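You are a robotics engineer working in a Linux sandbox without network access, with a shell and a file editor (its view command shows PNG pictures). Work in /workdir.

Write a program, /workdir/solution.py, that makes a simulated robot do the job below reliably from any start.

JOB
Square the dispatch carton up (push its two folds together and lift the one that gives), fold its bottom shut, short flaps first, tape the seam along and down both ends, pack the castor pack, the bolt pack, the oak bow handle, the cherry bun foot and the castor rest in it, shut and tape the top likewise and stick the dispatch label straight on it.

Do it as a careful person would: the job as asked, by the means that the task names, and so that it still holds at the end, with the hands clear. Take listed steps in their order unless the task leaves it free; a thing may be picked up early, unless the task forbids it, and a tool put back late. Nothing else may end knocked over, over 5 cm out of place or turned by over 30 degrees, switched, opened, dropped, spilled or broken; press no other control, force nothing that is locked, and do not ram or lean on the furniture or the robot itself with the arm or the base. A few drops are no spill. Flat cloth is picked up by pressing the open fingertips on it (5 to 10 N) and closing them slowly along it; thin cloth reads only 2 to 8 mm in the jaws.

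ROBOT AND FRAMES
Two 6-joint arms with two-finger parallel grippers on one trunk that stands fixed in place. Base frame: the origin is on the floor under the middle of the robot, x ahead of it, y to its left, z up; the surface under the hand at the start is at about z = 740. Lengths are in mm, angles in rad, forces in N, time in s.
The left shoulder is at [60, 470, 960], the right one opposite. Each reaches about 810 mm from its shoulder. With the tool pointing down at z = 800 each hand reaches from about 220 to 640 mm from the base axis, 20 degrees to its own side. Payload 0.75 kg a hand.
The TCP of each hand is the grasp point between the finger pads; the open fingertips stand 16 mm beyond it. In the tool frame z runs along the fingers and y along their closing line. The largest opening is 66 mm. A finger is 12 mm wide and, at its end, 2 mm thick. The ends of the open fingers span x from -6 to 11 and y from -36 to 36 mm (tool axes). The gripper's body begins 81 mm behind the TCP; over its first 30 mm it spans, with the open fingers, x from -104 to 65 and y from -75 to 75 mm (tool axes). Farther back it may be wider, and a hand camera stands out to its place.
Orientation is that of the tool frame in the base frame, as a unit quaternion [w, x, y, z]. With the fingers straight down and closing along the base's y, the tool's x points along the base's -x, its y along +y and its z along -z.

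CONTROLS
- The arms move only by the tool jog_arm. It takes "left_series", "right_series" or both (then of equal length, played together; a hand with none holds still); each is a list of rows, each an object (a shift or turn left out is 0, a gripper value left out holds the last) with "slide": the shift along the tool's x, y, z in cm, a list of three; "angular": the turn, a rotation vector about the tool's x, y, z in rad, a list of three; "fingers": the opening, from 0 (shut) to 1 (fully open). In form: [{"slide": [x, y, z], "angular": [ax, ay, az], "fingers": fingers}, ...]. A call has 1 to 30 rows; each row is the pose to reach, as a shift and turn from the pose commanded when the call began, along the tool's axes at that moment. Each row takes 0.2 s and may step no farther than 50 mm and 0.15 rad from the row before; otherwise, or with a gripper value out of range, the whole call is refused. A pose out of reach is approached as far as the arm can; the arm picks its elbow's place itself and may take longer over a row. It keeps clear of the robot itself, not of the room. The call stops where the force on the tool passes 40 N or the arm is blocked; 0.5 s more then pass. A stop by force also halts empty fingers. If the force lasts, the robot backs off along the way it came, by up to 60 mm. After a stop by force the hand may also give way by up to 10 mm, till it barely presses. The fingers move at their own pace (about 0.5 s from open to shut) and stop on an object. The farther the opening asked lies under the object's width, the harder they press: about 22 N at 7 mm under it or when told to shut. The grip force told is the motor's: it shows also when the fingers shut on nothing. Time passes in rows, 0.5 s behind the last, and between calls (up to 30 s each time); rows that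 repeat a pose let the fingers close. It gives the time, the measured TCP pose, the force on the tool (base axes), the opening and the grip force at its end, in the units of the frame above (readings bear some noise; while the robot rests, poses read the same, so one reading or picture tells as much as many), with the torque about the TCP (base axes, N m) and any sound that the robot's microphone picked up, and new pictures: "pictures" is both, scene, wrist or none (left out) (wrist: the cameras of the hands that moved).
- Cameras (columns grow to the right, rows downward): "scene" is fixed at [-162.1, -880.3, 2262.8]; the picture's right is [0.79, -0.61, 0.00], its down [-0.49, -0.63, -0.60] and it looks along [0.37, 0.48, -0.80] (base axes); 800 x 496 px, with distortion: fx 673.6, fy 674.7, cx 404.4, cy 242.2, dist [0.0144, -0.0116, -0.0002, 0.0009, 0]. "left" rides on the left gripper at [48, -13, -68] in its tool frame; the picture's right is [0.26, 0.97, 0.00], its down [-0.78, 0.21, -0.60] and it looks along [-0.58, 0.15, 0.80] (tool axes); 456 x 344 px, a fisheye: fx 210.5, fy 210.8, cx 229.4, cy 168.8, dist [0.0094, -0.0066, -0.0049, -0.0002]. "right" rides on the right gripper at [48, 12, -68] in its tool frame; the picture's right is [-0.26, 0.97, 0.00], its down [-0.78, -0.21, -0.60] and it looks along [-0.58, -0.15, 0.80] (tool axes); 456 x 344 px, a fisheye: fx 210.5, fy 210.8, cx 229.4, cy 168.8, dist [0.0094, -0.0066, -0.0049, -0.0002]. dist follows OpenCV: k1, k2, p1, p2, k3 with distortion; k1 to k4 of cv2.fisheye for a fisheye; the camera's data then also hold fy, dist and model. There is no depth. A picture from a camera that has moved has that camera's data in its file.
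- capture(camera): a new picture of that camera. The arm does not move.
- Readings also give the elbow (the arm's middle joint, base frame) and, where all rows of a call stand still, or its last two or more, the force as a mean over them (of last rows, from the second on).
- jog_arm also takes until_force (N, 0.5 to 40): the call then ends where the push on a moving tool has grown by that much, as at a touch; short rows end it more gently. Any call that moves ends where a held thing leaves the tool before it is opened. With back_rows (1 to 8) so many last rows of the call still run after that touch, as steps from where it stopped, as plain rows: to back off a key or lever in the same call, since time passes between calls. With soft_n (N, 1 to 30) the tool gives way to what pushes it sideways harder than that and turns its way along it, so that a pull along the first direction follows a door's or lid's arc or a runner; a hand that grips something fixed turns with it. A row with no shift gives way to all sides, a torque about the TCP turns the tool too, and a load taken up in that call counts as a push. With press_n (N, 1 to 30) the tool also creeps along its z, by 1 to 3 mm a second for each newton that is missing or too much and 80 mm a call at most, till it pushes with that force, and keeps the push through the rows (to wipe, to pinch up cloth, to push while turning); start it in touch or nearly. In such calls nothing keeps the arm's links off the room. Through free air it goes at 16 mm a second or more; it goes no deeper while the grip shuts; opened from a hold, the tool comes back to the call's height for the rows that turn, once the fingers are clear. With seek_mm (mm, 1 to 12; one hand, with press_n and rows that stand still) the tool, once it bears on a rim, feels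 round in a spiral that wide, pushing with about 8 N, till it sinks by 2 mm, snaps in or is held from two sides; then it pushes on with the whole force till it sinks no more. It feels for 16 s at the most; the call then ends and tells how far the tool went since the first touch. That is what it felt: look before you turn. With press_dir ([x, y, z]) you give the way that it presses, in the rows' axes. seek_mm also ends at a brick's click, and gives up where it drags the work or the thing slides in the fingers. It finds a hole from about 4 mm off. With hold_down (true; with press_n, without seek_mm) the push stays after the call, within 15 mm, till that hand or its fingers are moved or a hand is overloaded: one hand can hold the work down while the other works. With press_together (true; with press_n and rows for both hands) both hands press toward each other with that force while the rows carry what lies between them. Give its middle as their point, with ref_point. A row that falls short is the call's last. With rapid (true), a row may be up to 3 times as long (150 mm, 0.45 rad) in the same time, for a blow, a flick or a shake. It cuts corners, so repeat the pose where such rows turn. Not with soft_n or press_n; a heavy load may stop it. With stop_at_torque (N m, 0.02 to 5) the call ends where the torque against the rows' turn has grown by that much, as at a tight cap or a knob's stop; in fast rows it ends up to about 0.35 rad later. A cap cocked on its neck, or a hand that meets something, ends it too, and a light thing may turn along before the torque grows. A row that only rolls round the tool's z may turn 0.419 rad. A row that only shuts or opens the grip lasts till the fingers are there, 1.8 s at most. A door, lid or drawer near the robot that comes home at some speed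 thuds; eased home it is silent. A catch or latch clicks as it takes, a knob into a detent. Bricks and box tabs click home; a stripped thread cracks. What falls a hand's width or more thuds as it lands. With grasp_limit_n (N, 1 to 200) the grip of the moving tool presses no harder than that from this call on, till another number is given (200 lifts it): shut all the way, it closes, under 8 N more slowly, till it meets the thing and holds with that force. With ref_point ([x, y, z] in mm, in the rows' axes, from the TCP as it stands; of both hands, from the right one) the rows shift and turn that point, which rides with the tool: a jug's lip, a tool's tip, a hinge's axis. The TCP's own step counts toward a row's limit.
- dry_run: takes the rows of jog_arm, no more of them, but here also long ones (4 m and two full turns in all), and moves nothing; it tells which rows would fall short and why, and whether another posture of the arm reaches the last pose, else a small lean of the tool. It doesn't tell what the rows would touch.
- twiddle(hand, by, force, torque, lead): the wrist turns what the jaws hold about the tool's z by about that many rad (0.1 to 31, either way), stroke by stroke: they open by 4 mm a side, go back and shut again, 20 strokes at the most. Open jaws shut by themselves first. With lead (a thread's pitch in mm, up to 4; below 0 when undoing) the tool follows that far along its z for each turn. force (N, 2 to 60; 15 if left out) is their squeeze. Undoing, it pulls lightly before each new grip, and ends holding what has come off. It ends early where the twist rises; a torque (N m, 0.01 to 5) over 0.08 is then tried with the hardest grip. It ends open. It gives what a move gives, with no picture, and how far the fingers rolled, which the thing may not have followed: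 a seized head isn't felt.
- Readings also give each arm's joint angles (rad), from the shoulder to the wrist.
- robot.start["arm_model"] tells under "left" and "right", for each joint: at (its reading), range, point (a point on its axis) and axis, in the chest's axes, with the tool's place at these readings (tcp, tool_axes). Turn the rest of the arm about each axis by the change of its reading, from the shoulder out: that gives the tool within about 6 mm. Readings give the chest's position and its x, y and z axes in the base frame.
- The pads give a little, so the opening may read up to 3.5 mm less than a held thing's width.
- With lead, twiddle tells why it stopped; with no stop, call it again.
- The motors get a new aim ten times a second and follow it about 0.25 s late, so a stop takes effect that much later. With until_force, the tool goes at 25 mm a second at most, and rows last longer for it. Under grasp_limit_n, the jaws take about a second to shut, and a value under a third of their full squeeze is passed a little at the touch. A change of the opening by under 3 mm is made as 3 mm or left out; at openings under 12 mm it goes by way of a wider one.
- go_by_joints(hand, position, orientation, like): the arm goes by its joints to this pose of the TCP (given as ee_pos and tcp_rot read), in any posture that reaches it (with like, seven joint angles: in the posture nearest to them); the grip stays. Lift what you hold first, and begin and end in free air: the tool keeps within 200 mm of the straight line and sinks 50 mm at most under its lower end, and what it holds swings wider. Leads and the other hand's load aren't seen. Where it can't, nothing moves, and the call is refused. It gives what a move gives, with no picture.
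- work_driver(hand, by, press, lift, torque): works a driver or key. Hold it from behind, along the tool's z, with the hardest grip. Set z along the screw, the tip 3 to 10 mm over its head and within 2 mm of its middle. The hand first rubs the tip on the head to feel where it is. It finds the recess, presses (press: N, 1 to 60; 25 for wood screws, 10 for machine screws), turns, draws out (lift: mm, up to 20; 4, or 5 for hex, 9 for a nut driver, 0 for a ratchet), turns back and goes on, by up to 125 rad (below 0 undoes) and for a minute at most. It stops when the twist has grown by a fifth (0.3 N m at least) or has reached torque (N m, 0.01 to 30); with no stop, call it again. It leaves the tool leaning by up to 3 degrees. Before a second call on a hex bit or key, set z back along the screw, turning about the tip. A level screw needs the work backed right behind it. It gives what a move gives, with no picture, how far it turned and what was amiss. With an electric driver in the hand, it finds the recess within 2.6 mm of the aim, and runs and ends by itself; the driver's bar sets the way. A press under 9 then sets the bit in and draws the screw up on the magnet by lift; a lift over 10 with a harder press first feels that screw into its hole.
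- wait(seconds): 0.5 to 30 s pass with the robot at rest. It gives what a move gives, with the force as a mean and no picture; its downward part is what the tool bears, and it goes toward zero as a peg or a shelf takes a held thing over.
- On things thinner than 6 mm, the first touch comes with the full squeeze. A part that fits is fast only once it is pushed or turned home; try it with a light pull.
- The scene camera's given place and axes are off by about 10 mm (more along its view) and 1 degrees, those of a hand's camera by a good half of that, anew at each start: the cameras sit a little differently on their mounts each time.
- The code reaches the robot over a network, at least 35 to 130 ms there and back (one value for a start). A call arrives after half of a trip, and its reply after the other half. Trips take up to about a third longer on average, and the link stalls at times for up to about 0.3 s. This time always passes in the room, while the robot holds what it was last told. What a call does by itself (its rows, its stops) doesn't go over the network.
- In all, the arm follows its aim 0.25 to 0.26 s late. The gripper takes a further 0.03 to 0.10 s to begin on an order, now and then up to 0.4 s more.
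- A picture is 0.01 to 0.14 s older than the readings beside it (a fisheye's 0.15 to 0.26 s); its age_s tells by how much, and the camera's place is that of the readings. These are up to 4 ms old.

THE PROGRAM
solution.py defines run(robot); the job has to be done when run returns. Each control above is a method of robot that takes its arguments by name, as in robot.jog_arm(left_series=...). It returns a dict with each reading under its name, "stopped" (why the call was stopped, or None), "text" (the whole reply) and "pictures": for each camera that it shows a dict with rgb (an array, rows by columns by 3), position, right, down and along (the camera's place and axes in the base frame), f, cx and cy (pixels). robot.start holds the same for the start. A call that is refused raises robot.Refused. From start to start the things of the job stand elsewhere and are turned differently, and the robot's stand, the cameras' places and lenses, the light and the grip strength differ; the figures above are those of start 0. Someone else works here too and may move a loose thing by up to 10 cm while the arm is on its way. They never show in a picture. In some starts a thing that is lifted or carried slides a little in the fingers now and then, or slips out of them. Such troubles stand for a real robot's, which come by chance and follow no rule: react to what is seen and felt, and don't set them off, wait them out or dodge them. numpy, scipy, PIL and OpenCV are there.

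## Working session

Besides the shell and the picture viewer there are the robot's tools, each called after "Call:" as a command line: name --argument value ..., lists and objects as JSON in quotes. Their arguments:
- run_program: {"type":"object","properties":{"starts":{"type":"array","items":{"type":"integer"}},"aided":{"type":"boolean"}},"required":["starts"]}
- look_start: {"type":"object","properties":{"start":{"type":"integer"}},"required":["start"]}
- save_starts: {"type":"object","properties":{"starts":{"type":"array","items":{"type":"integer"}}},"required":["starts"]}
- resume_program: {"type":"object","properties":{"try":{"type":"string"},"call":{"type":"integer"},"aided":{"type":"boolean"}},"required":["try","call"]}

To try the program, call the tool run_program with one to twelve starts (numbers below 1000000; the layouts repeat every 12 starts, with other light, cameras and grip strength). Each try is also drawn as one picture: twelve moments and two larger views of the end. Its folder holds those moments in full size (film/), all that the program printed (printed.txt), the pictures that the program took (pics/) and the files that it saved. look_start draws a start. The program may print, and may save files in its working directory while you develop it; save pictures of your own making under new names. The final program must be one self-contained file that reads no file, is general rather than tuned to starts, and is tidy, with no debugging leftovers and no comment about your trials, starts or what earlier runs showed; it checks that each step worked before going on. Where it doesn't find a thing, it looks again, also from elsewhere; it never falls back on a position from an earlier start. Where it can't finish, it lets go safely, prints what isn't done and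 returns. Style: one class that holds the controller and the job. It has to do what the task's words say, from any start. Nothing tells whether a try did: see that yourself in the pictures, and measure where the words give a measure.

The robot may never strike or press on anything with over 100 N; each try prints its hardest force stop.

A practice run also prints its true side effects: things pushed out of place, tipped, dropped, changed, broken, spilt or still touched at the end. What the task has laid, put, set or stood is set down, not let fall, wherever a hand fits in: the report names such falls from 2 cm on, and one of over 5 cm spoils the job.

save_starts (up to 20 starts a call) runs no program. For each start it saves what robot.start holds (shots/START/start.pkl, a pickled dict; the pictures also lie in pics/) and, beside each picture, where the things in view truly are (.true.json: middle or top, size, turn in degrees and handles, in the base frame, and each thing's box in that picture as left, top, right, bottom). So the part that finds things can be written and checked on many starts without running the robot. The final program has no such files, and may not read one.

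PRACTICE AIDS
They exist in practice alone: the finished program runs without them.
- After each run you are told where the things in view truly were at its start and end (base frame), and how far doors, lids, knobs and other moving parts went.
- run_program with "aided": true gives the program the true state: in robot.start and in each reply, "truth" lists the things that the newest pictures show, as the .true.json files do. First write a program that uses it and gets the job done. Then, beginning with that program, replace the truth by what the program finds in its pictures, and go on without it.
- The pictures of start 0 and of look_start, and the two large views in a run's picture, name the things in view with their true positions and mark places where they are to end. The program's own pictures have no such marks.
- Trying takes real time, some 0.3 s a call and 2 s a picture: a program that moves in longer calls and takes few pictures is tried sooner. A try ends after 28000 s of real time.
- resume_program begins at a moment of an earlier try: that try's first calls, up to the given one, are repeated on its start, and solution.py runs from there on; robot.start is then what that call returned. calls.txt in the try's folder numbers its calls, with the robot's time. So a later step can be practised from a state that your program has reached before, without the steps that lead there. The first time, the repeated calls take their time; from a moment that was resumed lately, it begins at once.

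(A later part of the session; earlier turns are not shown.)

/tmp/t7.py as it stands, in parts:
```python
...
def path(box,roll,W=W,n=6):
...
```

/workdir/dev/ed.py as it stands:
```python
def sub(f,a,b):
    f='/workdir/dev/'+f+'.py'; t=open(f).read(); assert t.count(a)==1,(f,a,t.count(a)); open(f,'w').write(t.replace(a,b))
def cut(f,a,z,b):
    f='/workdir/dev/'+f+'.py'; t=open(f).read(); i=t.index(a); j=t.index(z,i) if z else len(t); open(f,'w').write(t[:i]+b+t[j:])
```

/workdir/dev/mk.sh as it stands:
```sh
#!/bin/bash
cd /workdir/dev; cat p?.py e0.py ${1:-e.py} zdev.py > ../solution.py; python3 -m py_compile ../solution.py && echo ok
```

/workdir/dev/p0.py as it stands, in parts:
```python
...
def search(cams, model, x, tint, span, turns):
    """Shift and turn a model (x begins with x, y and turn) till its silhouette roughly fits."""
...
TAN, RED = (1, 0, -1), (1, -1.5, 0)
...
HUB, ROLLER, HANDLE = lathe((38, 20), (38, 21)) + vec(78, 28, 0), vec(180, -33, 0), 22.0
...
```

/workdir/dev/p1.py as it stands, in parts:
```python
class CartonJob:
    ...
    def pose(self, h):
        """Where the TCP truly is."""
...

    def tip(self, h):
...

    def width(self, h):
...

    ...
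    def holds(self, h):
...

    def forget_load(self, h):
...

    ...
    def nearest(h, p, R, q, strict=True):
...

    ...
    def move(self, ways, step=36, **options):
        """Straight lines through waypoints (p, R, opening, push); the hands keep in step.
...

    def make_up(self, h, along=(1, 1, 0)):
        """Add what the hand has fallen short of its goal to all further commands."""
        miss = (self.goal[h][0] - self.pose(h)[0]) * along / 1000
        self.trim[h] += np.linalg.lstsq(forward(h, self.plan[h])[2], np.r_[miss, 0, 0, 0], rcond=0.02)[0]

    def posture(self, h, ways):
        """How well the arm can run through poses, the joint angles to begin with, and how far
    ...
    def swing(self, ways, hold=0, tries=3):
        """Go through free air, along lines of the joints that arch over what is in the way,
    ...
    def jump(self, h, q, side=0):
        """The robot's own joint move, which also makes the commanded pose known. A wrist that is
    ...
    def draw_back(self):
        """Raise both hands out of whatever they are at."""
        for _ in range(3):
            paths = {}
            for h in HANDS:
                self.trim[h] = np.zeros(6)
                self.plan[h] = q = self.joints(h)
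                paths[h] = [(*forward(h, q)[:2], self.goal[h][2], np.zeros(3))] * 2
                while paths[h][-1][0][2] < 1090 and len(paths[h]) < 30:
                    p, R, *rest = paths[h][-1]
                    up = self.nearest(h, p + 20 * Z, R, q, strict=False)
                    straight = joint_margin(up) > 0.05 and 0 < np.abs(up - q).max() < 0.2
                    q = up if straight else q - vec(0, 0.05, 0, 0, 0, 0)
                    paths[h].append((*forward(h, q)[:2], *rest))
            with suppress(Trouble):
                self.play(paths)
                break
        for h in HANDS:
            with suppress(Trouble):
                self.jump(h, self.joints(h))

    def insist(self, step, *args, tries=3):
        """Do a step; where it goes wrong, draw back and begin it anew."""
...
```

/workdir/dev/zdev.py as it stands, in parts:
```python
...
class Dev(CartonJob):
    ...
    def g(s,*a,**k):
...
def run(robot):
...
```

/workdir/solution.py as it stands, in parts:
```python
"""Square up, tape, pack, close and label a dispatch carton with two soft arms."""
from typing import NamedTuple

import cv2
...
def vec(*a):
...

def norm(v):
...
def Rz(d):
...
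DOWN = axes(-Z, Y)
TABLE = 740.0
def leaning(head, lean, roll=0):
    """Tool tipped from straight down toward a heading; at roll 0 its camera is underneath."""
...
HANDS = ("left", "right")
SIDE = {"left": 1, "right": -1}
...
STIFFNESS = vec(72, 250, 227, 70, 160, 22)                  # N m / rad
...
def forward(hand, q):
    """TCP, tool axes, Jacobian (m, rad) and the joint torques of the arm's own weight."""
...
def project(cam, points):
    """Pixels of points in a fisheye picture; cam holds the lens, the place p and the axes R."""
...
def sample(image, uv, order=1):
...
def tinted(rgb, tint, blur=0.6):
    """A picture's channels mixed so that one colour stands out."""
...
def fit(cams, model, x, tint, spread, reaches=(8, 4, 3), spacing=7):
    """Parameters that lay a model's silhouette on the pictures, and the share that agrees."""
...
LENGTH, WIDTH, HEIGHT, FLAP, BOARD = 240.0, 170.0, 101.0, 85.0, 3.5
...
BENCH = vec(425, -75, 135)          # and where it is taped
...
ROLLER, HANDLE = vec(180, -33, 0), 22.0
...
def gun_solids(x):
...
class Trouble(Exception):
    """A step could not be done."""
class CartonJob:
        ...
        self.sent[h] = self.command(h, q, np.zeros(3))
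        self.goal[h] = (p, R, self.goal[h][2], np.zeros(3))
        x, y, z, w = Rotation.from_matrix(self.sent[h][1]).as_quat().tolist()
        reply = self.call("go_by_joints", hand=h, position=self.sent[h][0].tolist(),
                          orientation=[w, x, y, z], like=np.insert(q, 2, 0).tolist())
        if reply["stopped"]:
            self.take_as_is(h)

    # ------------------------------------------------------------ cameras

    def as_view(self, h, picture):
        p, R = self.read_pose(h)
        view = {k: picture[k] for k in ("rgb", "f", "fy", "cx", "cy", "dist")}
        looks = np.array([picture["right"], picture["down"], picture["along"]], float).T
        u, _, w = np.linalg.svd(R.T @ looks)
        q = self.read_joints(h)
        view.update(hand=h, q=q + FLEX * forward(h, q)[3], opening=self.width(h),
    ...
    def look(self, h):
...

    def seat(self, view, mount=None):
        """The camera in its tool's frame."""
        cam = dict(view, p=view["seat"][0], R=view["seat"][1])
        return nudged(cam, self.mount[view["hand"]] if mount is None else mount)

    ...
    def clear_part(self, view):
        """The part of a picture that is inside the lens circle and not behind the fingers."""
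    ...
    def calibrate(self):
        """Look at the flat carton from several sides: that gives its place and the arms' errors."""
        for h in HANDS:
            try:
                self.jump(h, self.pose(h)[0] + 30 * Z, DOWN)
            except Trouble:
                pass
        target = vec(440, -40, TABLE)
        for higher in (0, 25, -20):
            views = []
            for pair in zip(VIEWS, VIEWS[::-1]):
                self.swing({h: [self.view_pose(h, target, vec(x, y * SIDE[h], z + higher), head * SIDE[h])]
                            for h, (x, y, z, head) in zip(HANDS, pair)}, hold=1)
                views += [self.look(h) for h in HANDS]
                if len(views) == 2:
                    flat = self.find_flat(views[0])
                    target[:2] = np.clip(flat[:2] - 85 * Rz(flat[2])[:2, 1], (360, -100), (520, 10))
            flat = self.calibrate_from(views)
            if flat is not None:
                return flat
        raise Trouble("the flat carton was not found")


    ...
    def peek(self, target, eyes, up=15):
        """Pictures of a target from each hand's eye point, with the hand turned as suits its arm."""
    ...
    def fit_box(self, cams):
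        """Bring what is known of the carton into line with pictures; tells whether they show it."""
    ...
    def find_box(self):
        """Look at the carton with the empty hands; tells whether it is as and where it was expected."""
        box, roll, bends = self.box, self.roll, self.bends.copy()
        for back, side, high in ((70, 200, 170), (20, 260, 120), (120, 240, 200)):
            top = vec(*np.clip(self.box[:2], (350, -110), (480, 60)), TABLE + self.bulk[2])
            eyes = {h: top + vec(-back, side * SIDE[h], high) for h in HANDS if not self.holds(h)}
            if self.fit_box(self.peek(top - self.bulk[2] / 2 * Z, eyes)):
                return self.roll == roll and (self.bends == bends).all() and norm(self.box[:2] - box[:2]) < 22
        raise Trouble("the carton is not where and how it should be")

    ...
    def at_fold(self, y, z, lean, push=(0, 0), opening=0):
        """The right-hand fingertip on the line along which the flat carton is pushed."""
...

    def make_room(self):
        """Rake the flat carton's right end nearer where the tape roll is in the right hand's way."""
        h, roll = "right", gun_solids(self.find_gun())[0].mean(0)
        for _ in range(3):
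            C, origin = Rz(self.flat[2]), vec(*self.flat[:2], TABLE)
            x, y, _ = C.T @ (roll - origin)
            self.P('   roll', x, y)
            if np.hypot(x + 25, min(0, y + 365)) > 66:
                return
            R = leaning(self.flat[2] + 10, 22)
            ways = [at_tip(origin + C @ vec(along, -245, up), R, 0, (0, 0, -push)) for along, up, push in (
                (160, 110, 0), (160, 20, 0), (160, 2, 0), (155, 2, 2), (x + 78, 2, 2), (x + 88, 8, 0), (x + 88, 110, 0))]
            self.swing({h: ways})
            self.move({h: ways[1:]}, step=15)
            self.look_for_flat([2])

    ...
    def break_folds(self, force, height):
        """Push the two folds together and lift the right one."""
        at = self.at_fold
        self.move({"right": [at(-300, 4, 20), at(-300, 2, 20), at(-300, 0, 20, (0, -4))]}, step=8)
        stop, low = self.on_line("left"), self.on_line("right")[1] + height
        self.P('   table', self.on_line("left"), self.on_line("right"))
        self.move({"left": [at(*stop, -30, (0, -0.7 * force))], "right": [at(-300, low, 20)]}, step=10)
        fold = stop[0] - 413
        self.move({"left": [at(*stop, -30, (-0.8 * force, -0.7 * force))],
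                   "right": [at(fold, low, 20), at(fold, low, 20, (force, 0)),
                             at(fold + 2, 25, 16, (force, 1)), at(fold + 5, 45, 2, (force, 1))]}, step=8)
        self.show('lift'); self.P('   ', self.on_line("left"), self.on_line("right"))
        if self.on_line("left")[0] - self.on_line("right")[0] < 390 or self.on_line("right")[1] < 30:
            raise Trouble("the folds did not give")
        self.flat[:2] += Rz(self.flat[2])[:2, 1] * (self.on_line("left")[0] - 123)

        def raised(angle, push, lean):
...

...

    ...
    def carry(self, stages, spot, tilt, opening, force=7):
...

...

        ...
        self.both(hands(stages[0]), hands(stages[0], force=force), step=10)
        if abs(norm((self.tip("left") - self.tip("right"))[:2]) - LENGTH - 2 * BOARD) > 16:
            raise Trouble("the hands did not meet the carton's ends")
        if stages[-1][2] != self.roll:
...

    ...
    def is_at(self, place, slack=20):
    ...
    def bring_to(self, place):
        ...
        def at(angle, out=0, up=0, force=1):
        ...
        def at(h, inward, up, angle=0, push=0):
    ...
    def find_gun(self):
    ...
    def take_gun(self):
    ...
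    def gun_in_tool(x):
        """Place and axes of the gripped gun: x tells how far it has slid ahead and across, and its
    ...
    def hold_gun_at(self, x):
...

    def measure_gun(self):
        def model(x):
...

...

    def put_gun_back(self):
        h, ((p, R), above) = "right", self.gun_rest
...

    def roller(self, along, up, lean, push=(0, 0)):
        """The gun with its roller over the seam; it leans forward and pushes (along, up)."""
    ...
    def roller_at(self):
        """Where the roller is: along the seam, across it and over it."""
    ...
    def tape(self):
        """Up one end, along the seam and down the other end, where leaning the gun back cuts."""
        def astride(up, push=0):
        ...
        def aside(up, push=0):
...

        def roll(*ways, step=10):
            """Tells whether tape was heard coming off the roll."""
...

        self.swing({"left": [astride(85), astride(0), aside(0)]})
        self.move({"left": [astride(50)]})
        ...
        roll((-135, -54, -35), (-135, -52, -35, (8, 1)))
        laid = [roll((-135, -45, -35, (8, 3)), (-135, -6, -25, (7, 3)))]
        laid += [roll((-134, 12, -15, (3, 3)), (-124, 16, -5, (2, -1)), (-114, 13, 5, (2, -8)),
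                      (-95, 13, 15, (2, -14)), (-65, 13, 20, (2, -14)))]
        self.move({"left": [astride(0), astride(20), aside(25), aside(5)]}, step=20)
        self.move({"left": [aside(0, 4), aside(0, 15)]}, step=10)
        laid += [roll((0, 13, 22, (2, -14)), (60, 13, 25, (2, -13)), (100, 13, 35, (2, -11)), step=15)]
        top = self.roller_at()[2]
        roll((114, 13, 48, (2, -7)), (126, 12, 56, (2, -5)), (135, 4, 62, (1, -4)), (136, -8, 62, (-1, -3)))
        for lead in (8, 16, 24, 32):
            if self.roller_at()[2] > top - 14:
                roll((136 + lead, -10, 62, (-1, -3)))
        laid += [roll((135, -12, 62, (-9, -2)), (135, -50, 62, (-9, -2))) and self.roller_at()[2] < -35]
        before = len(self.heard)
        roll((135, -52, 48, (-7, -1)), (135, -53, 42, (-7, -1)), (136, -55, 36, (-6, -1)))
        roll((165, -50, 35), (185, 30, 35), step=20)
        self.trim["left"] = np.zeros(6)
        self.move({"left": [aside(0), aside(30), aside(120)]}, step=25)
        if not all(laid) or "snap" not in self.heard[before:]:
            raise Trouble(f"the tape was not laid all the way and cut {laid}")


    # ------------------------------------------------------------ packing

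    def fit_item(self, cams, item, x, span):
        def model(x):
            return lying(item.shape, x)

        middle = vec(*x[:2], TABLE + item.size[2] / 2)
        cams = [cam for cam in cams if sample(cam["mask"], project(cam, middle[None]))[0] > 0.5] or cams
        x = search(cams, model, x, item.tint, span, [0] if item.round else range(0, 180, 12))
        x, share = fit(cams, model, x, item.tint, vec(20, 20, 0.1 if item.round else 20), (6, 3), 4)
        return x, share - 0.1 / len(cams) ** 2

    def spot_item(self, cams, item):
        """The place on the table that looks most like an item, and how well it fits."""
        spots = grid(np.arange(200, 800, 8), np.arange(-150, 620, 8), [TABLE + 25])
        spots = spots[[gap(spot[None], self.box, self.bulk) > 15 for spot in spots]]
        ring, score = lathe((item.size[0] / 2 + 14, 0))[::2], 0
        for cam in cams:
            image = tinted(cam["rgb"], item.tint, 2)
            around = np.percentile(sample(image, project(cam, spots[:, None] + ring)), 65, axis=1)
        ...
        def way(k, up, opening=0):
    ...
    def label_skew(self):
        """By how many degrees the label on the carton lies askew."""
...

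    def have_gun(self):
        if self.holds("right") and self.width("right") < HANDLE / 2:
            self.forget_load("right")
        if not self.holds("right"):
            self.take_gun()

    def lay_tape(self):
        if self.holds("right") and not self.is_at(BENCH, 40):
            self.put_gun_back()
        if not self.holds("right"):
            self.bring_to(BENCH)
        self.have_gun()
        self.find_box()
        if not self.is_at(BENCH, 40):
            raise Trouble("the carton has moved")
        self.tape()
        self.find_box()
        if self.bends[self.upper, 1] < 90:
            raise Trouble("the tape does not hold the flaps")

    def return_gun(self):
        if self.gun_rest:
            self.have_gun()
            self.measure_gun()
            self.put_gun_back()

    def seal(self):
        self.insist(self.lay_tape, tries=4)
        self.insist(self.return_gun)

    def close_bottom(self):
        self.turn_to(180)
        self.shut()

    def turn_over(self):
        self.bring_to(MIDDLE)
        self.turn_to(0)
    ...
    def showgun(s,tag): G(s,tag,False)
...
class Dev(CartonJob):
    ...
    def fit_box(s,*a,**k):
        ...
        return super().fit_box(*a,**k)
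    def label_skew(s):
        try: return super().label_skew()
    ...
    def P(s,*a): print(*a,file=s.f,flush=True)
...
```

```bash
cd /workdir; python3 - <<'E'
import sys; sys.path.insert(0,'/workdir/dev')
from ed import *
t=open('solution.py').read(); a=t.index('    # ------------------------------------------------------------ cameras'); b=t.index('    def seat(self, view')
open('dev/p1.py','a').write('\n'+t[a:b].rstrip('\n')+'\n')
sub('p0','from typing import NamedTuple\n','from contextlib import suppress\nfrom typing import NamedTuple\n')
sub('p2','''            try:
                self.jump(h, self.pose(h)[0] + 30 * Z, DOWN)
            except Trouble:
                pass
''','''            with suppress(Trouble):
                self.jump(h, self.posture(h, [(self.pose(h)[0] + 30 * Z, DOWN)])[1])
''')
sub('p1','''    def make_up(self, h''','''    def give(self, h, way, direction):
        """By how many mm a newton along a direction pushes the hand from a pose."""
        J = forward(h, self.nearest(h, *way[:2], self.plan[h], strict=False))[2][:3]
        return 1000 * norm(J / STIFFNESS @ J.T @ direction)

    def make_up(self, h''')
cut('p3','    def make_room','            R = leaning(self.flat[2] + 10','''    def make_room(self):
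        """Rake the flat carton's right end nearer where the tape roll is in the right hand's way,
        or where that arm would be too soft to push."""
        h, roll = "right", gun_solids(self.find_gun())[0].mean(0)
        for _ in range(3):
            C, origin = Rz(self.flat[2]), vec(*self.flat[:2], TABLE)
            x, y, _ = C.T @ (roll - origin)
            far = max((82 - x) * (np.hypot(x + 25, min(0, y + 365)) < 66),
                      55 * (self.give(h, self.at_fold(-290, 8, 20), C @ Y) > 3))
            self.P('   roll', x, y, far)
            if not far:
                return
''')
sub('p3','''                (160, 110, 0), (160, 20, 0), (160, 2, 0), (155, 2, 2), (x + 78, 2, 2), (x + 88, 8, 0), (x + 88, 110, 0))]''',
'''                (160, 110, 0), (160, 20, 0), (160, 2, 0), (155, 2, 2), (160 - far, 2, 2), (170 - far, 8, 0),
                (170 - far, 110, 0))]''')
sub('p3','''        self.move({"left": [at(*stop, -30, (-0.8 * force, -0.7 * force))],
                   "right": [at(fold, low, 20), at(fold, low, 20, (force, 0)),
                             at(fold + 2, 25, 16, (force, 1)), at(fold + 5, 45, 2, (force, 1))]}, step=8)
''','''        left, right = (min(share * force, 60 / self.give(h, self.goal[h], Rz(self.flat[2]) @ Y))
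                       for h, share in zip(HANDS, (0.8, 1)))
        self.move({"left": [at(*stop, -30, (-left, -0.7 * force))],
                   "right": [at(fold, low, 20), at(fold, low, 20, (right, 0)),
                             at(fold + 2, 25, 16, (right, 1)), at(fold + 5, 45, 2, (right, 1))]}, step=8)
''')
sub('p4','''        if abs(norm((self.tip("left") - self.tip("right"))[:2]) - LENGTH - 2 * BOARD) > 16:
''','''        if (abs(norm((self.tip("left") - self.tip("right"))[:2]) - LENGTH - 2 * BOARD) > 16
                or max(self.pose(h)[0][2] - self.goal[h][0][2] for h in HANDS) > 20):
''')
cut('p5','    def measure_gun','    def put_gun_back','''    def measure_gun(self, sideways_only=False):
        """See by the hub of its roll how the gun sits in the fingers, in which it swivels easily."""
        def model(x):
            p, A = self.gun_in_tool(x)
            return [p + HUB @ A.T]

        if self.width("right") < HANDLE / 2:
            raise Trouble("the tape gun has slipped out")
        view = self.look("right")
        cam = dict(self.seat(view), mask=self.clear_part(view))
        for turn in ((0, 0), (0, -7), (0, 7), (-10, 0), (10, 0), (-20, 0), (20, 0)):
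            x, share = fit([cam], model, self.gun_grip + (0, 0, *turn), RED, vec(1, 1, 5, 2), (20, 10, 5), 3)
            if share > 0.8:
                self.hold_gun_at(np.where((1, 0, 0, 1), self.gun_grip, x) if sideways_only else x)
                break
        self.P('   in hand', x, '%.2f' % share); self.showgun('measured')

''')
cut('p5','        def roll(*ways','        self.swing({"left": [astride(85)','''        def roll(*ways, step=10, look=False):
            if look:
                self.measure_gun(sideways_only=True)
            self.move({"right": [self.roller(*way) for way in ways]}, step=step)
            self.showgun(ways[-1])

''')
cut('p5','        laid = [roll((-135, -45',None,'''        roll((-135, -45, -35, (8, 3)), (-135, -6, -25, (7, 3)))
        roll((-134, 12, -15, (3, 3)), (-124, 16, -5, (2, -1)), (-114, 13, 5, (2, -8)),
             (-95, 13, 15, (2, -14)), (-65, 13, 20, (2, -14)), look=True)
        self.move({"left": [astride(0), astride(20), aside(25), aside(5)]}, step=20)
        self.move({"left": [aside(0, 4), aside(0, 15)]}, step=10)
        roll((0, 13, 22, (2, -14)), (20, 13, 23, (2, -14)), step=15, look=True)
        roll((60, 13, 25, (2, -13)), (100, 13, 35, (2, -11)), step=15, look=True)
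        top = self.roller_at()[2]
        roll((114, 13, 48, (2, -7)), (126, 12, 56, (2, -5)), (135, 4, 62, (1, -4)), (136, -8, 62, (-1, -3)), look=True)
        for lead in (8, 16, 24, 32):
            if self.roller_at()[2] > top - 14:
                roll((136 + lead, -10, 62, (-1, -3)))
        roll((136, -9, 62, (-1, -3)), (135, -12, 62, (-9, -2)), (135, -50, 62, (-9, -2)), look=True)
        before = len(self.heard)
        roll((135, -52, 48, (-7, -1)), (135, -53, 42, (-7, -1)), (136, -55, 36, (-6, -1)))
        roll((165, -50, 35), (185, 30, 35), step=20)
        self.trim["left"] = np.zeros(6)
        self.move({"left": [aside(0), aside(30), aside(120)]}, step=25)
        if "snap" not in self.heard[before:]:
            raise Trouble("the tape was not cut")

    def bare_spots(self):
        """How many spots along the seam and down both ends do not show the tape's colour."""
        S, top = Rz(self.box[2]), vec(*self.box[:2], TABLE + self.rim)
        cams = self.peek(top - 20 * Z, {h: top + S @ vec(215 * SIDE[h], 40, 130) for h in HANDS})
        self.fit_box(cams)
        S, top, end = Rz(self.box[2]), vec(*self.box[:2], TABLE + self.rim), LENGTH / 2 + BOARD
        spots = [(along, 0, BOARD) for along in range(-105, 106, 15)]
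        spots += [(side * end, 0, up) for side in (-1, 1) for up in (-14, -24, -34)]
        spots, glow = vec(*spots), 0
        rows = top + (spots[:, None] + np.outer((-45, -8, 8, 45), Y)) @ S.T
        for cam in cams:
            uv, eye = project(cam, rows), S.T @ (cam["p"] - top)
            red, blue = (sample(tinted(cam["rgb"], tint), uv) for tint in (X, Z))
            colour = (red - blue) / (red + blue + 1)
            seen = (sample(cam["mask"], uv, 0) > 0).all(1) & ((spots[:, 2] > 0) | (spots[:, 0] * eye[0] > 0))
            glow = np.maximum(glow, seen * (colour[:, 1:3].min(1) - colour[:, ::3].min(1)))
        self.P('   glow', (glow * 100).astype(int))
        return int(np.sum(glow < 0.08))
''')
cut('p8','    def have_gun','    def close_bottom','''    def have_gun(self):
        if self.holds("right") and self.width("right") < HANDLE / 2:
            self.forget_load("right")
        if not self.holds("right"):
            self.take_gun()

    def lay_tape(self):
        if self.holds("right") and not self.is_at(BENCH, 40):
            self.return_gun()
        if not self.holds("right"):
            self.bring_to(BENCH)
        self.have_gun()
        self.find_box()
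        if not self.is_at(BENCH, 40):
            raise Trouble("the carton has moved")
        self.tape()

    def return_gun(self):
        if self.gun_rest:
            self.have_gun()
            self.swing({"right": [self.gun_rest[1]]}, hold=1)
            self.measure_gun()
            self.put_gun_back()

    def seal(self):
        """Tape the upper end, and go over it again where that has left gaps."""
        for _ in range(3):
            self.insist(self.lay_tape)
            self.insist(self.return_gun)
            if not self.insist(self.bare_spots):
                return
            self.P('  !! bare')
            self.find_box()
        raise Trouble("the tape has gaps")

''')
sub('p2','''        box, roll, bends = self.box, self.roll, self.bends.copy()
''','''        box, roll, bends = self.box, self.roll, self.bends.copy()
        if self.gun_rest and self.holds("right"):
            self.swing({"right": [self.gun_rest[1]]})
''')
sub('zdev',"    def label_skew(s):","    def bare_spots(s):\n        r=super().bare_spots(); return 0 if s.mock else r\n    def label_skew(s):")
E
sh dev/mk.sh; time dev/mall
```

```text
ok
0 real 16 s, sim 634 s
1 real 17 s, sim 652 s
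2 real 17 s, sim 622 s
3 real 17 s, sim 624 s
4 real 17 s, sim 628 s
5 real 17 s, sim 628 s
6 real 17 s, sim 637 s
7 real 18 s, sim 624 s
8 real 17 s, sim 662 s
9 real 17 s, sim 646 s
10 real 15 s, sim 627 s
11 real 16 s, sim 631 s
real	3m25.811s
user	3m21.155s
sys	0m1.959s
```

```bash
cd /workdir; python3 - <<'E'
import sys; sys.path.insert(0,'/workdir/dev')
from ed import *
sub('zdev',"    def label_skew(s):","    def measure_gun(s,*a,**k):\n        if not s.mock: super().measure_gun(*a,**k)\n    def label_skew(s):")
E
sh dev/mk.sh; time dev/mall 8
```

```text
ok
8 real 15 s, sim 662 s
real	0m15.264s
user	0m14.944s
sys	0m0.199s
```

Call:
run_program --starts '[12,14,16,20]' --aided true

```text
start 12: the program ran to its end; ended at 701 s after 369 calls; force stops 0; side effects: none; picture: runs/074_start12/film.png
truly, at the start (base frame, mm): dispatch carton middle [472.0, 57.0, 742.0], turned -105.0 degrees; castor pack middle [459.0, 400.0, 757.0], turned 156.0 degrees; dispatch carton inside top [429.0, 69.0, 828.0], turned -105.0 degrees; bolt pack middle [565.0, 266.0, 755.0], turned -123.0 degrees; oak bow handle middle [423.0, 285.0, 755.0], turned 104.0 degrees; cherry bun foot middle [670.0, 282.0, 759.0], turned -176.0 degrees; castor rest middle [324.0, 363.0, 749.0], turned -139.0 degrees; dispatch label middle [462.0, -498.0, 815.0], turned -86.0 degrees; dispatch carton back bottom flap middle [336.0, -82.0, 752.0], turned to 0.0 degrees (shut 90.0, open 0.0); dispatch carton right bottom flap middle [331.0, -116.0, 745.0], turned to -0.0 degrees (shut 90.0, open 0.0); dispatch carton back wall middle [427.0, -107.0, 752.0], turned to 178.0 degrees (shut 90.0, open 0.0); dispatch carton right wall middle [417.0, -141.0, 745.0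], turned to 2.0 degrees (shut 90.0, open 0.0); dispatch carton front bottom flap middle [382.0, 82.0, 742.0], turned to 0.0 degrees (shut 90.0, open 0.0); dispatch carton left bottom flap middle [395.0, 115.0, 749.0], turned to 0.0 degrees (shut 90.0, open 0.0); dispatch carton back top flap middle [517.0, -132.0, 752.0], turned to 0.0 degrees (shut 90.0, open 0.0); dispatch carton left wall middle [481.0, 91.0, 749.0], turned to 2.0 degrees (shut 90.0, open 0.0)
truly, at the end (base frame, mm): dispatch carton middle [488.0, -24.0, 792.0], turned -45.0 degrees; dispatch label middle [391.0, -116.0, 845.0], turned 45.0 degrees; dispatch carton left top flap middle [369.0, -29.0, 839.0], turned to 90.0 degrees (shut 90.0, open 0.0); dispatch carton back top flap middle [393.0, -113.0, 843.0], turned to 90.2 degrees (shut 90.0, open 0.0); dispatch carton front top flap middle [458.0, -55.0, 843.0], turned to 90.2 degrees (shut 90.0, open 0.0); dispatch carton right top flap middle [482.0, -139.0, 839.0], turned to 90.0 degrees (shut 90.0, open 0.0); dispatch carton back wall middle [362.0, -144.0, 792.0], turned to 88.6 degrees (shut 90.0, open 0.0); dispatch carton left wall middle [339.0, 2.0, 792.0], turned to 91.4 degrees (shut 90.0, open 0.0); dispatch carton right wall middle [511.0, -170.0, 792.0], turned to 91.4 degrees (shut 90.0, open 0.0); red tape gun middle [549.0, -317.0, 769.0], turned 0.0 degrees; label feeder middle [488.0, -496.0, 777.0], turned -86.0 degrees
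truly, parts that move: dispatch carton back bottom flap turns from 90 (shut) to 0 (open) degrees: 0 at the start, -1.5 to 90.3 on the way, 90 at the end; dispatch carton right bottom flap turns from 90 (shut) to 0 (open) degrees: -0 at the start, -0 to 147.4 on the way, 89.8 at the end; dispatch carton back wall turns from 90 (shut) to 0 (open) degrees: 178 at the start, 45.2 to 178 on the way, 88.6 at the end; dispatch carton right wall turns from 90 (shut) to 0 (open) degrees: 2 at the start, 2 to 134.8 on the way, 91.4 at the end; dispatch carton front bottom flap turns from 90 (shut) to 0 (open) degrees: 0 at the start, -1.4 to 90.3 on the way, 90 at the end; dispatch carton left bottom flap turns from 90 (shut) to 0 (open) degrees: 0 at the start, 0 to 147 on the way, 89.8 at the end; dispatch carton back top flap turns from 90 (shut) to 0 (open) degrees: 0 at the start, -0.9 to 90.3 on the way, 90.2 at the end; dispatch carton left wall turns from 90 (shut) to 0 (open) degrees: 2 at the start, 2 to 134.8 on the way, 91.4 at the end
The carton is packed, taped and labelled.

start 14: the program ran to its end; ended at 930 s after 516 calls; force stops 0; side effects: none; picture: runs/074_start14/film.png
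truly, at the start (base frame, mm): dispatch carton middle [503.0, 18.0, 742.0], turned -106.0 degrees; castor pack middle [547.0, 270.0, 757.0], turned 10.0 degrees; bolt pack middle [555.0, 386.0, 755.0], turned 56.0 degrees; oak bow handle middle [428.0, 295.0, 755.0], turned -97.0 degrees; cherry bun foot middle [360.0, 216.0, 759.0], turned -51.0 degrees; castor rest middle [354.0, 338.0, 749.0], turned 138.0 degrees; dispatch label middle [678.0, -512.0, 815.0], turned -82.0 degrees; dispatch carton back bottom flap middle [365.0, -118.0, 752.0], turned to 0.0 degrees (shut 90.0, open 0.0); dispatch carton back wall middle [455.0, -145.0, 752.0], turned to 178.0 degrees (shut 90.0, open 0.0); dispatch carton front bottom flap middle [413.0, 45.0, 742.0], turned to 0.0 degrees (shut 90.0, open 0.0); dispatch carton left bottom flap middle [426.0, 77.0, 749.0], turned to 0.0 degrees (shut 90.0, open 0.0); dispatch carton back top flap middle [545.0, -171.0, 752.0], turned to 0.0 degrees (shut 90.0, open 0.0); dispatch carton left wall middle [513.0, 52.0, 749.0], turned to 2.0 degrees (shut 90.0, open 0.0); dispatch carton front top flap middle [593.0, -8.0, 742.0], turned to 0.0 degrees (shut 90.0, open 0.0); dispatch carton left top flap middle [599.0, 26.0, 749.0], turned to 0.0 degrees (shut 90.0, open 0.0); red tape gun middle [566.0, -341.0, 769.0], turned -7.0 degrees
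truly, at the end (base frame, mm): dispatch carton middle [493.0, -15.0, 792.0], turned -45.0 degrees; dispatch label middle [401.0, -107.0, 846.0], turned 44.0 degrees; dispatch carton left top flap middle [373.0, -20.0, 839.0], turned to 90.0 degrees (shut 90.0, open 0.0); dispatch carton front top flap middle [462.0, -46.0, 843.0], turned to 90.2 degrees (shut 90.0, open 0.0); dispatch carton back top flap middle [397.0, -103.0, 843.0], turned to 90.2 degrees (shut 90.0, open 0.0); dispatch carton left wall middle [344.0, 12.0, 792.0], turned to 91.6 degrees (shut 90.0, open 0.0); red tape gun middle [586.0, -335.0, 769.0], turned -6.0 degrees; dispatch carton right top flap middle [486.0, -130.0, 839.0], turned to 90.0 degrees (shut 90.0, open 0.0); dispatch carton back wall middle [366.0, -134.0, 792.0], turned to 88.4 degrees (shut 90.0, open 0.0); label feeder middle [704.0, -508.0, 777.0], turned -82.0 degrees; dispatch carton right wall middle [515.0, -161.0, 792.0], turned to 91.6 degrees (shut 90.0, open 0.0)
truly, parts that move: dispatch carton back bottom flap turns from 90 (shut) to 0 (open) degrees: 0 at the start, -1.5 to 90.3 on the way, 90 at the end; dispatch carton back wall turns from 90 (shut) to 0 (open) degrees: 178 at the start, 45 to 178 on the way, 88.4 at the end; dispatch carton front bottom flap turns from 90 (shut) to 0 (open) degrees: 0 at the start, -1.4 to 90.3 on the way, 90 at the end; dispatch carton left bottom flap turns from 90 (shut) to 0 (open) degrees: 0 at the start, 0 to 147.4 on the way, 89.7 at the end; dispatch carton back top flap turns from 90 (shut) to 0 (open) degrees: 0 at the start, -1.7 to 90.3 on the way, 90.2 at the end; dispatch carton left wall turns from 90 (shut) to 0 (open) degrees: 2 at the start, 2 to 135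 on the way, 91.6 at the end; dispatch carton front top flap turns from 90 (shut) to 0 (open) degrees: 0 at the start, 0 to 90.3 on the way, 90.2 at the end; dispatch carton left top flap turns from 90 (shut) to 0 (open) degrees: 0 at the start, 0 to 147.1 on the way, 90 at the end
Stopped because the label was not found. Not done: label it.

start 16: the program ran to its end; ended at 699 s after 372 calls; force stops 0; side effects: none; picture: runs/074_start16/film.png
truly, at the start (base frame, mm): dispatch carton middle [408.0, 36.0, 742.0], turned -96.0 degrees; castor pack middle [517.0, 269.0, 757.0], turned 110.0 degrees; dispatch carton inside top [363.0, 40.0, 828.0], turned -96.0 degrees; bolt pack middle [626.0, 336.0, 755.0], turned -111.0 degrees; oak bow handle middle [408.0, 376.0, 755.0], turned 41.0 degrees; cherry bun foot middle [358.0, 230.0, 759.0], turned 155.0 degrees; castor rest middle [265.0, 303.0, 749.0], turned -136.0 degrees; dispatch label middle [411.0, -520.0, 815.0], turned -85.0 degrees; dispatch carton back bottom flap middle [297.0, -123.0, 752.0], turned to 0.0 degrees (shut 90.0, open 0.0); dispatch carton back wall middle [390.0, -133.0, 752.0], turned to 178.0 degrees (shut 90.0, open 0.0); dispatch carton back top flap middle [483.0, -143.0, 752.0], turned to 0.0 degrees (shut 90.0, open 0.0); dispatch carton front bottom flap middle [314.0, 46.0, 742.0], turned to 0.0 degrees (shut 90.0, open 0.0); dispatch carton left bottom flap middle [322.0, 80.0, 749.0], turned to 0.0 degrees (shut 90.0, open 0.0); dispatch carton left wall middle [411.0, 71.0, 749.0], turned to 2.0 degrees (shut 90.0, open 0.0); dispatch carton front top flap middle [501.0, 26.0, 742.0], turned to 0.0 degrees (shut 90.0, open 0.0); dispatch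 carton left top flap middle [501.0, 61.0, 749.0], turned to 0.0 degrees (shut 90.0, open 0.0)
truly, at the end (base frame, mm): dispatch carton middle [486.0, -16.0, 792.0], turned -46.0 degrees; dispatch label middle [411.0, -520.0, 815.0], turned -85.0 degrees; dispatch carton left top flap middle [369.0, -21.0, 839.0], turned to 90.1 degrees (shut 90.0, open 0.0); dispatch carton front top flap middle [455.0, -46.0, 843.0], turned to 90.3 degrees (shut 90.0, open 0.0); dispatch carton back top flap middle [393.0, -108.0, 843.0], turned to 90.2 degrees (shut 90.0, open 0.0); dispatch carton left wall middle [339.0, 10.0, 792.0], turned to 89.5 degrees (shut 90.0, open 0.0); dispatch carton right top flap middle [479.0, -134.0, 839.0], turned to 90.1 degrees (shut 90.0, open 0.0); label feeder middle [437.0, -517.0, 777.0], turned -85.0 degrees; dispatch carton back wall middle [363.0, -138.0, 792.0], turned to 90.5 degrees (shut 90.0, open 0.0); dispatch carton right wall middle [509.0, -164.0, 792.0], turned to 89.5 degrees (shut 90.0, open 0.0); red tape gun middle [427.0, -352.0, 769.0], turned -3.0 degrees
truly, parts that move: dispatch carton back bottom flap turns from 90 (shut) to 0 (open) degrees: 0 at the start, -1.5 to 90.3 on the way, 90 at the end; dispatch carton back wall turns from 90 (shut) to 0 (open) degrees: 178 at the start, 45 to 178 on the way, 90.5 at the end; dispatch carton back top flap turns from 90 (shut) to 0 (open) degrees: 0 at the start, -1.2 to 90.3 on the way, 90.2 at the end; dispatch carton front bottom flap turns from 90 (shut) to 0 (open) degrees: 0 at the start, -1.4 to 90.3 on the way, 90 at the end; dispatch carton left bottom flap turns from 90 (shut) to 0 (open) degrees: 0 at the start, 0 to 147.5 on the way, 89.8 at the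 end; dispatch carton left wall turns from 90 (shut) to 0 (open) degrees: 2 at the start, 2 to 135 on the way, 89.5 at the end; dispatch carton front top flap turns from 90 (shut) to 0 (open) degrees: 0 at the start, 0 to 90.3 on the way, 90.3 at the end; dispatch carton left top flap turns from 90 (shut) to 0 (open) degrees: 0 at the start, 0 to 147 on the way, 90.1 at the end
Stopped because a move ended early: the arm fell short. Not done: label it.

start 20: the program ran to its end; ended at 713 s after 366 calls; force stops 0; side effects: none; picture: runs/074_start20/film.png
truly, at the start (base frame, mm): dispatch carton middle [440.0, 41.0, 742.0], turned -77.0 degrees; castor pack middle [655.0, 288.0, 757.0], turned 87.0 degrees; dispatch carton inside top [396.0, 31.0, 828.0], turned -77.0 degrees; bolt pack middle [538.0, 231.0, 755.0], turned -165.0 degrees; oak bow handle middle [415.0, 266.0, 755.0], turned 16.0 degrees; cherry bun foot middle [507.0, 446.0, 759.0], turned 22.0 degrees; castor rest middle [401.0, 347.0, 749.0], turned -48.0 degrees; dispatch label middle [547.0, -513.0, 815.0], turned -88.0 degrees; dispatch carton back bottom flap middle [387.0, -145.0, 752.0], turned to 0.0 degrees (shut 90.0, open 0.0); dispatch carton front bottom flap middle [348.0, 20.0, 742.0], turned to 0.0 degrees (shut 90.0, open 0.0); dispatch carton left bottom flap middle [344.0, 55.0, 749.0], turned to 0.0 degrees (shut 90.0, open 0.0); dispatch carton back wall middle [478.0, -124.0, 752.0], turned to 178.0 degrees (shut 90.0, open 0.0); dispatch carton left wall middle [432.0, 75.0, 749.0], turned to 2.0 degrees (shut 90.0, open 0.0); dispatch carton back top flap middle [570.0, -103.0, 752.0], turned to 0.0 degrees (shut 90.0, open 0.0); dispatch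 carton front top flap middle [531.0, 62.0, 742.0], turned to 0.0 degrees (shut 90.0, open 0.0); dispatch carton left top flap middle [519.0, 96.0, 749.0], turned to 0.0 degrees (shut 90.0, open 0.0)
truly, at the end (base frame, mm): dispatch carton middle [475.0, -21.0, 792.0], turned -45.0 degrees; dispatch label middle [383.0, -115.0, 845.0], turned 44.0 degrees; dispatch carton back top flap middle [384.0, -114.0, 843.0], turned to 90.2 degrees (shut 90.0, open 0.0); dispatch carton left top flap middle [359.0, -26.0, 839.0], turned to 90.0 degrees (shut 90.0, open 0.0); dispatch carton front top flap middle [445.0, -51.0, 843.0], turned to 90.2 degrees (shut 90.0, open 0.0); dispatch carton right top flap middle [469.0, -139.0, 839.0], turned to 90.0 degrees (shut 90.0, open 0.0); dispatch carton back wall middle [353.0, -144.0, 792.0], turned to 90.7 degrees (shut 90.0, open 0.0); dispatch carton left wall middle [328.0, 4.0, 792.0], turned to 89.3 degrees (shut 90.0, open 0.0); dispatch carton right wall middle [500.0, -169.0, 792.0], turned to 89.3 degrees (shut 90.0, open 0.0); red tape gun middle [570.0, -331.0, 769.0], turned 6.0 degrees; label feeder middle [573.0, -512.0, 777.0], turned -88.0 degrees
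truly, parts that move: dispatch carton back bottom flap turns from 90 (shut) to 0 (open) degrees: 0 at the start, 0 to 90.3 on the way, 90 at the end; dispatch carton front bottom flap turns from 90 (shut) to 0 (open) degrees: 0 at the start, -0.2 to 90.3 on the way, 90 at the end; dispatch carton left bottom flap turns from 90 (shut) to 0 (open) degrees: 0 at the start, 0 to 147.6 on the way, 89.8 at the end; dispatch carton back wall turns from 90 (shut) to 0 (open) degrees: 178 at the start, 45 to 178 on the way, 90.7 at the end; dispatch carton left wall turns from 90 (shut) to 0 (open) degrees: 2 at the start, 2 to 135 on the way, 89.3 at the end; dispatch carton back top flap turns from 90 (shut) to 0 (open) degrees: 0 at the start, -1.8 to 90.3 on the way, 90.2 at the end; dispatch carton front top flap turns from 90 (shut) to 0 (open) degrees: 0 at the start, 0 to 90.3 on the way, 90.2 at the end; dispatch carton left top flap turns from 90 (shut) to 0 (open) degrees: 0 at the start, 0 to 147.1 on the way, 90 at the end
The carton is packed, taped and labelled.
```

```bash
cd /workdir; dev/sum runs/074_start*; for d in runs/074_*; do dev/lg $d | grep glow; done; cat > dev/lat.py <<'E'
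import re,glob,subprocess,sys
for d in sys.argv[1:]:
    t=subprocess.run(['/workdir/dev/lg',d],capture_output=True,text=True).stdout
    o=[]
    for l in t.split('\n'):
        m=re.search(r'g(\d+) tw(\S+) true \[(\S+) (\S+) (\S+)\] model \[(\S+) (\S+) (\S+)\]',l)
        if m and 'measured' not in l: o.append(f"{m[1]}:{float(m[4]):.0f}")
        if m and '(185, 30' in l: print(d[5:],*o); o=[]
E
python3 dev/lat.py runs/074_*
```

```text
== runs/074_start12: The carton is packed, taped and labelled.
 fit 147 [427.6 -81 134.3 -0.2] q0.67 err [-2.9 0.5 1.3] [-0.7 -0.2 -0.5] [0.7 -0.4 0 ]
 fit 147 [427.1 -80.5 134.1 -0.6] q0.53 err [-3.4 1 1.1] [-0.3 -0.4 -0.3] [-0.9 1.9 -0.3]
 fit 166 [345.7 -9.2 91.2 0.6] q0.65 err [39.7 0.8 1.2] [-0.8 2.1 -0.7] [-0.8 -2.8 0.7]
 fit 176 [439 -7.4 91.5 -1.8] q0.65 err [43 2.1 1.5] [-1.2 -9 0.6] [0.8 0.9 -0.2]
 item 237 castor r [320.7 361.7 0 ] q0.63 err [-3.3 -1.3] -41.0
247 castor rest pc [1, -60, 24] y-3 t0 | pb [-6, 6, 21] y-1 t3 | ho [2, 63, 22] y-2 t0 | fc [3, 1, 54] y25 t3 | rc [67, 3, 17] y63 t0
 fit 287 [418.5 -82 135.3 1.4] q0.48 err [-4 -1.5 0.3] [-0 -0.8 0.1] [0.4 0.6 -0.3]
 fit 335 [420.2 -82.6 134.9 0.8] q0.49 err [-5.3 1.9 -0.1] [-2.9 -2.2 -2.2] [-0.3 0.6 0.8]
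 fit 335 [420.4 -81.8 135.2 0.8] q0.43 err [-5.1 2.8 0.2] [-3.3 -3 -2.8] [-0.4 1 -0 ]
 fit 347 [419.2 -85.1 134.7 0.7] q0.56 err [-4.3 -2.6 -0.3]
 fit 367 [421.1 -84.5 135.4 0.7] q0.65 err [-3.9 -0.5 0.4] [1.2 -0.4 0.2] [-1.2 -0.8 0.6]
real 1061 s, sim 700 s
== runs/074_start14: Stopped because the label was not found. Not done: label it.
 fit 147 [419.3 -79.7 134.4 -0 ] q0.54 err [-4.7 2.8 0.4] [-2.4 -0.7 -1.4] [-0.8 1.2 -0.1]
 fit 166 [344.2 -9.2 91.2 0.8] q0.64 err [-47.8 0.8 0.2] [0.1 2 -0.2] [-1 -1.3 0.8]
 fit 176 [436.4 -5.5 92.1 -1.8] q0.66 err [42.4 5 1.1] [-2.2 -8.9 0.7] [1.3 0.5 -0.6]
 item 194 bolt pac [546.4 379 57.3] q0.63 err [-8.6 -7 ] 1.3
 !! the oak bow handle was not gripped properly
255 castor rest pc [1, -61, 24] y-1 t0 | pb [0, 6, 22] y-1 t0 | ho [-1, 60, 22] y0 t0 | fc [-1, 4, 56] y-11 t0 | rc [66, 4, 17] y-20 t0
 fit 295 [418.4 -77 135.3 1.9] q0.46 err [-4.6 2.5 0.3] [0.3 -0.3 -0 ] [-0.2 0.1 -0.1]
 !! lay_tape the right hand cannot reach [220 123 964]
 fit 332 [420.5 -80.6 135.5 1.2] q0.64 err [-3.5 0.9 0.5]
 !! lay_tape the right hand cannot reach [222 123 965]
 fit 395 [428.2 -89.9 136.7 1.1] q0.56 err [-2.8 2.6 0.7] [-3.7 -3.5 -1.2] [-0.1 0.4 0.2]
 fit 395 [428.2 -89.9 136.7 1.1] q0.56 err [-2.8 2.6 0.7] [-3.7 -3.5 -1.2] [-0.1 0.4 0.2]
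 !! bare
 fit 446 [429.6 -93.5 137 3.3] q0.62 err [-3.4 2.5 1 ] [-4.2 -0.9 -1.3] [3.5 -2.7 0.1]
 fit 446 [429.6 -93.5 137 3.3] q0.62 err [-3.4 2.5 1 ] [-4.2 -0.9 -1.3] [3.5 -2.7 0.1]
 !! put_label_on the left hand cannot reach [421 -148 874]
 fit 475 [428.7 -94.9 137 2.2] q0.66 err [-5.3 1.1 1 ] [1.6 -0.7 -0 ] [-1.5 -0.2 0.4]
 MOVED 479 label [404.0, -127.0, 846.0] [398.0, -106.0, 849.0]
 fit 484 [424.8 -72.7 135.4 1.8] q0.68 err [-4.7 1.8 0.4] [0.5 0.3 0.2] [-1.7 -1.2 0.2]
 !! put_label_on the label was not found
 fit 498 [424.6 -72.8 135.2 1.7] q0.68 err [-4.9 1.7 0.2] [1.2 0.1 0.5] [-1.4 -0.5 0.3]
 !! put_label_on the label was not found
Traceback run:1758 g:1901 label:1733 insist:730 put_label_on:1727 take_label:1625 find_label:1603 find_thing:1264 Trouble('the label was not found')
real 1518 s, sim 930 s
== runs/074_start16: Stopped because a move ended early: the arm fell short. Not done: label it.
 fit 60 [433.2 -6.2 93.7 3.5] q0.35 err [37.2 -0.2 0.7] [-12.2 -7.8 -8.2] [-0.2 0.5 0.5]
 fit 99 [421.4 -81.3 132.3 1 ] q0.48 err [-8.1 -6.3 -1.7] [-2.5 -3 1.5] [1.3 2.1 1.5]
 fit 147 [422 -80.6 134 -1.9] q0.63 err [-8 -4.6 -0 ] [-3.5 -0.5 -1.6] [8.2 -5.6 -0.6]
 fit 147 [422.9 -80.6 134 -1.6] q0.54 err [-7.1 -4.6 0 ] [-0.6 -0.1 -0.2] [1.3 1.1 -0.7]
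 fit 166 [346.4 -13.8 91.2 -0.9] q0.65 err [-49.6 -8.3 0.2] [-1.1 1.6 -0.9] [-0.4 -1.6 0.4]
 item 182 castor p [517.5 251.8 109.9] q0.56 err [0.5 -17.2] -0.1
 fit 199 [393.3 -11.3 90.9 -0.9] q0.69 err [-3.7 -6.8 -0.1]
244 castor rest pc [7, -61, 23] y1 t3 | pb [-10, 3, 21] y-3 t3 | ho [-1, 57, 15] y2 t90 | fc [1, -3, 54] y-85 t3 | rc [66, -5, 17] y85 t0
 fit 254 [396.6 -16 90.8 0.5] q0.66 err [-4.4 -8 0.8] [-1.1 0.5 -1 ] [-0.8 0.4 0.7]
 fit 263 [422 -80.9 134 0.4] q0.64 err [-7 -8.9 0 ] [-2.5 1 0.5] [1.5 0.9 0.2]
 fit 284 [416.5 -84.2 134.1 -0.9] q0.69 err [-7.5 -7.2 0.1] [0 -0.3 0.1] [-0 0.3 -0 ]
 fit 284 [416.7 -84.3 134 -0.6] q0.47 err [-7.3 -7.3 0 ] [-0.4 -0.8 0.3] [0.9 0.6 -0.3]
 fit 332 [418.8 -84.7 133.8 -0.6] q0.46 err [-5.7 -7.7 -0.2] [-3.2 -0.4 -1.9] [0.4 3.5 0.3]
 fit 332 [419.6 -82.9 134.6 0.7] q0.39 err [-4.9 -5.9 0.6] [-4.7 -0.9 -2.5] [-1 2.8 -0.7]
 !! put_label_on a move ended early: the arm fell short
 fit 344 [417.6 -83.8 133.7 -0.9] q0.62 err [-6.9 -6.8 -0.3] [0 -0.8 0.7] [0.1 0.4 -0.5]
 fit 344 [417.8 -83.3 133.5 -0.9] q0.46 err [-6.7 -6.3 -0.5] [-0 -1.4 1 ] [0 0.3 -0.3]
 !! put_label_on a move ended early: the arm fell short
 !! put_label_on a move ended early: the arm fell short
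Traceback run:1758 g:1901 label:1733 insist:730 put_label_on:1727 take_label:1630 move:629 play:1893 play:601 Trouble('a move ended early: the arm fell short')
real 1072 s, sim 699 s
== runs/074_start20: The carton is packed, taped and labelled.
 MOVED 27 carton [440.0, 41.0, 742.0] [447.0, 59.0, 742.0]
 fit 65 [424.3 -26.8 88.5 -8.2] q0.39 err [41.3 -18.3 -0.5] [-1.8 -0.7 -1 ] [1.8 1.4 1.7]
 fit 152 [424 -88.6 133.9 -2.5] q0.64 err [4 -2.1 0.9] [-2.3 -0.4 -1.2] [6.7 -4.1 -0.8]
 fit 152 [423.3 -88.2 133.8 -2.9] q0.50 err [3.3 -1.7 0.8] [-1.6 -0.6 -0.9] [1.6 1.6 -0.9]
 fit 171 [348 -13.4 91.1 -0.5] q0.67 err [49 -5.4 1.1] [-1.7 1.4 -0.9] [0 -0.6 0.1]
 fit 181 [436.3 -6 90.4 -3.8] q0.64 err [51.3 2.5 1.4] [-2.5 -13 -0.7] [2.9 0.1 -1.2]
245 castor rest pc [2, -63, 24] y-0 t0 | pb [4, -2, 21] y-0 t3 | ho [-2, 48, 22] y2 t0 | fc [0, -3, 54] y22 t3 | rc [67, -5, 17] y-8 t0
 fit 285 [418 -85.3 135.4 -0.4] q0.44 err [4 -3.8 0.4] [-0.6 -0.6 -0.3] [2.3 0.9 -0.7]
 fit 333 [421.5 -89.4 136.3 -1.6] q0.55 err [6 -5.9 1.3] [-4.2 -0.5 -3 ] [7.3 -4.5 -1.5]
 fit 333 [420 -85.7 136 0.8] q0.45 err [4.5 -2.2 1 ] [-3.8 -1.3 -2.4] [-1.4 3.1 -0.7]
 fit 364 [416.9 -87.8 134 -1.6] q0.67 err [2.9 -5.3 -1 ] [0.2 -0.5 0.1] [1.9 1.9 1.3]
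real 1099 s, sim 713 s
 glow [15 34 33 30 28 26 22 17 15 21 25 27 28 30 34 28 27 26 36 36 36]
 glow [28 34 35 34 37 35 34 31 25 27 28 29 30 37 30 27 26 26 33 33 32]
 glow [25 31 29 27 27 24 21 16 20 25 30 32 33 35 35 31 29 26 35 34 35]
 glow [26 36 37 38 40 40 41 43 42 40 39 36 34 33 38 30 29 0 33 31 32]
 glow [25 32 32 31 30 28 24 20 21 27 30 33 32 34 33 21 20 25 32 31 30]
 glow [33 38 37 37 35 34 29 22 15 22 28 30 32 33 34 22 15 13 39 37 39]
 glow [19 36 35 36 37 39 41 43 43 39 37 38 37 37 40 28 26 27 39 37 36]
 glow [26 27 25 22 19 14 10 8 14 21 27 31 34 36 32 39 36 34 35 34 34]
 glow [18 34 37 38 38 39 39 38 33 25 30 30 31 33 33 24 24 21 34 33 32]
074_start12 55:2 55:-2 56:-4 58:6 57:-1 58:6 59:7 58:2 59:2 58:7
074_start12 56:4 56:1 55:-4 57:5 57:-0 58:1 58:6 59:6 59:3 59:5
074_start14 54:-1 54:-3 56:-3 56:8 57:1 57:5 56:0 58:3 59:2 58:5
074_start14 36:-2 36:-4 37:-6 38:1 38:1 38:6 37:-0 37:-6 37:-7 38:-1 38:0 38:6 37:-1 37:-2 37:-5 38:1 38:-2 38:1 40:10 38:-1 38:-8 38:-2
074_start14 55:-1 57:1 57:-1 58:7 60:-0 60:1 61:8 63:4 63:4 62:5
074_start16 53:3 53:1 53:-2 54:4 55:1 55:4 55:7 55:1 55:-2 56:3
074_start16 51:-1 51:0 51:-4 53:5 52:-1 52:3 53:7 53:2 52:-2 52:1
074_start20 54:1 54:0 54:-3 55:3 55:-0 55:5 56:5 57:4 58:5 58:7
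074_start20 56:-2 56:0 56:-4 57:8 57:2 57:2 58:6 60:11 60:8 59:10
```

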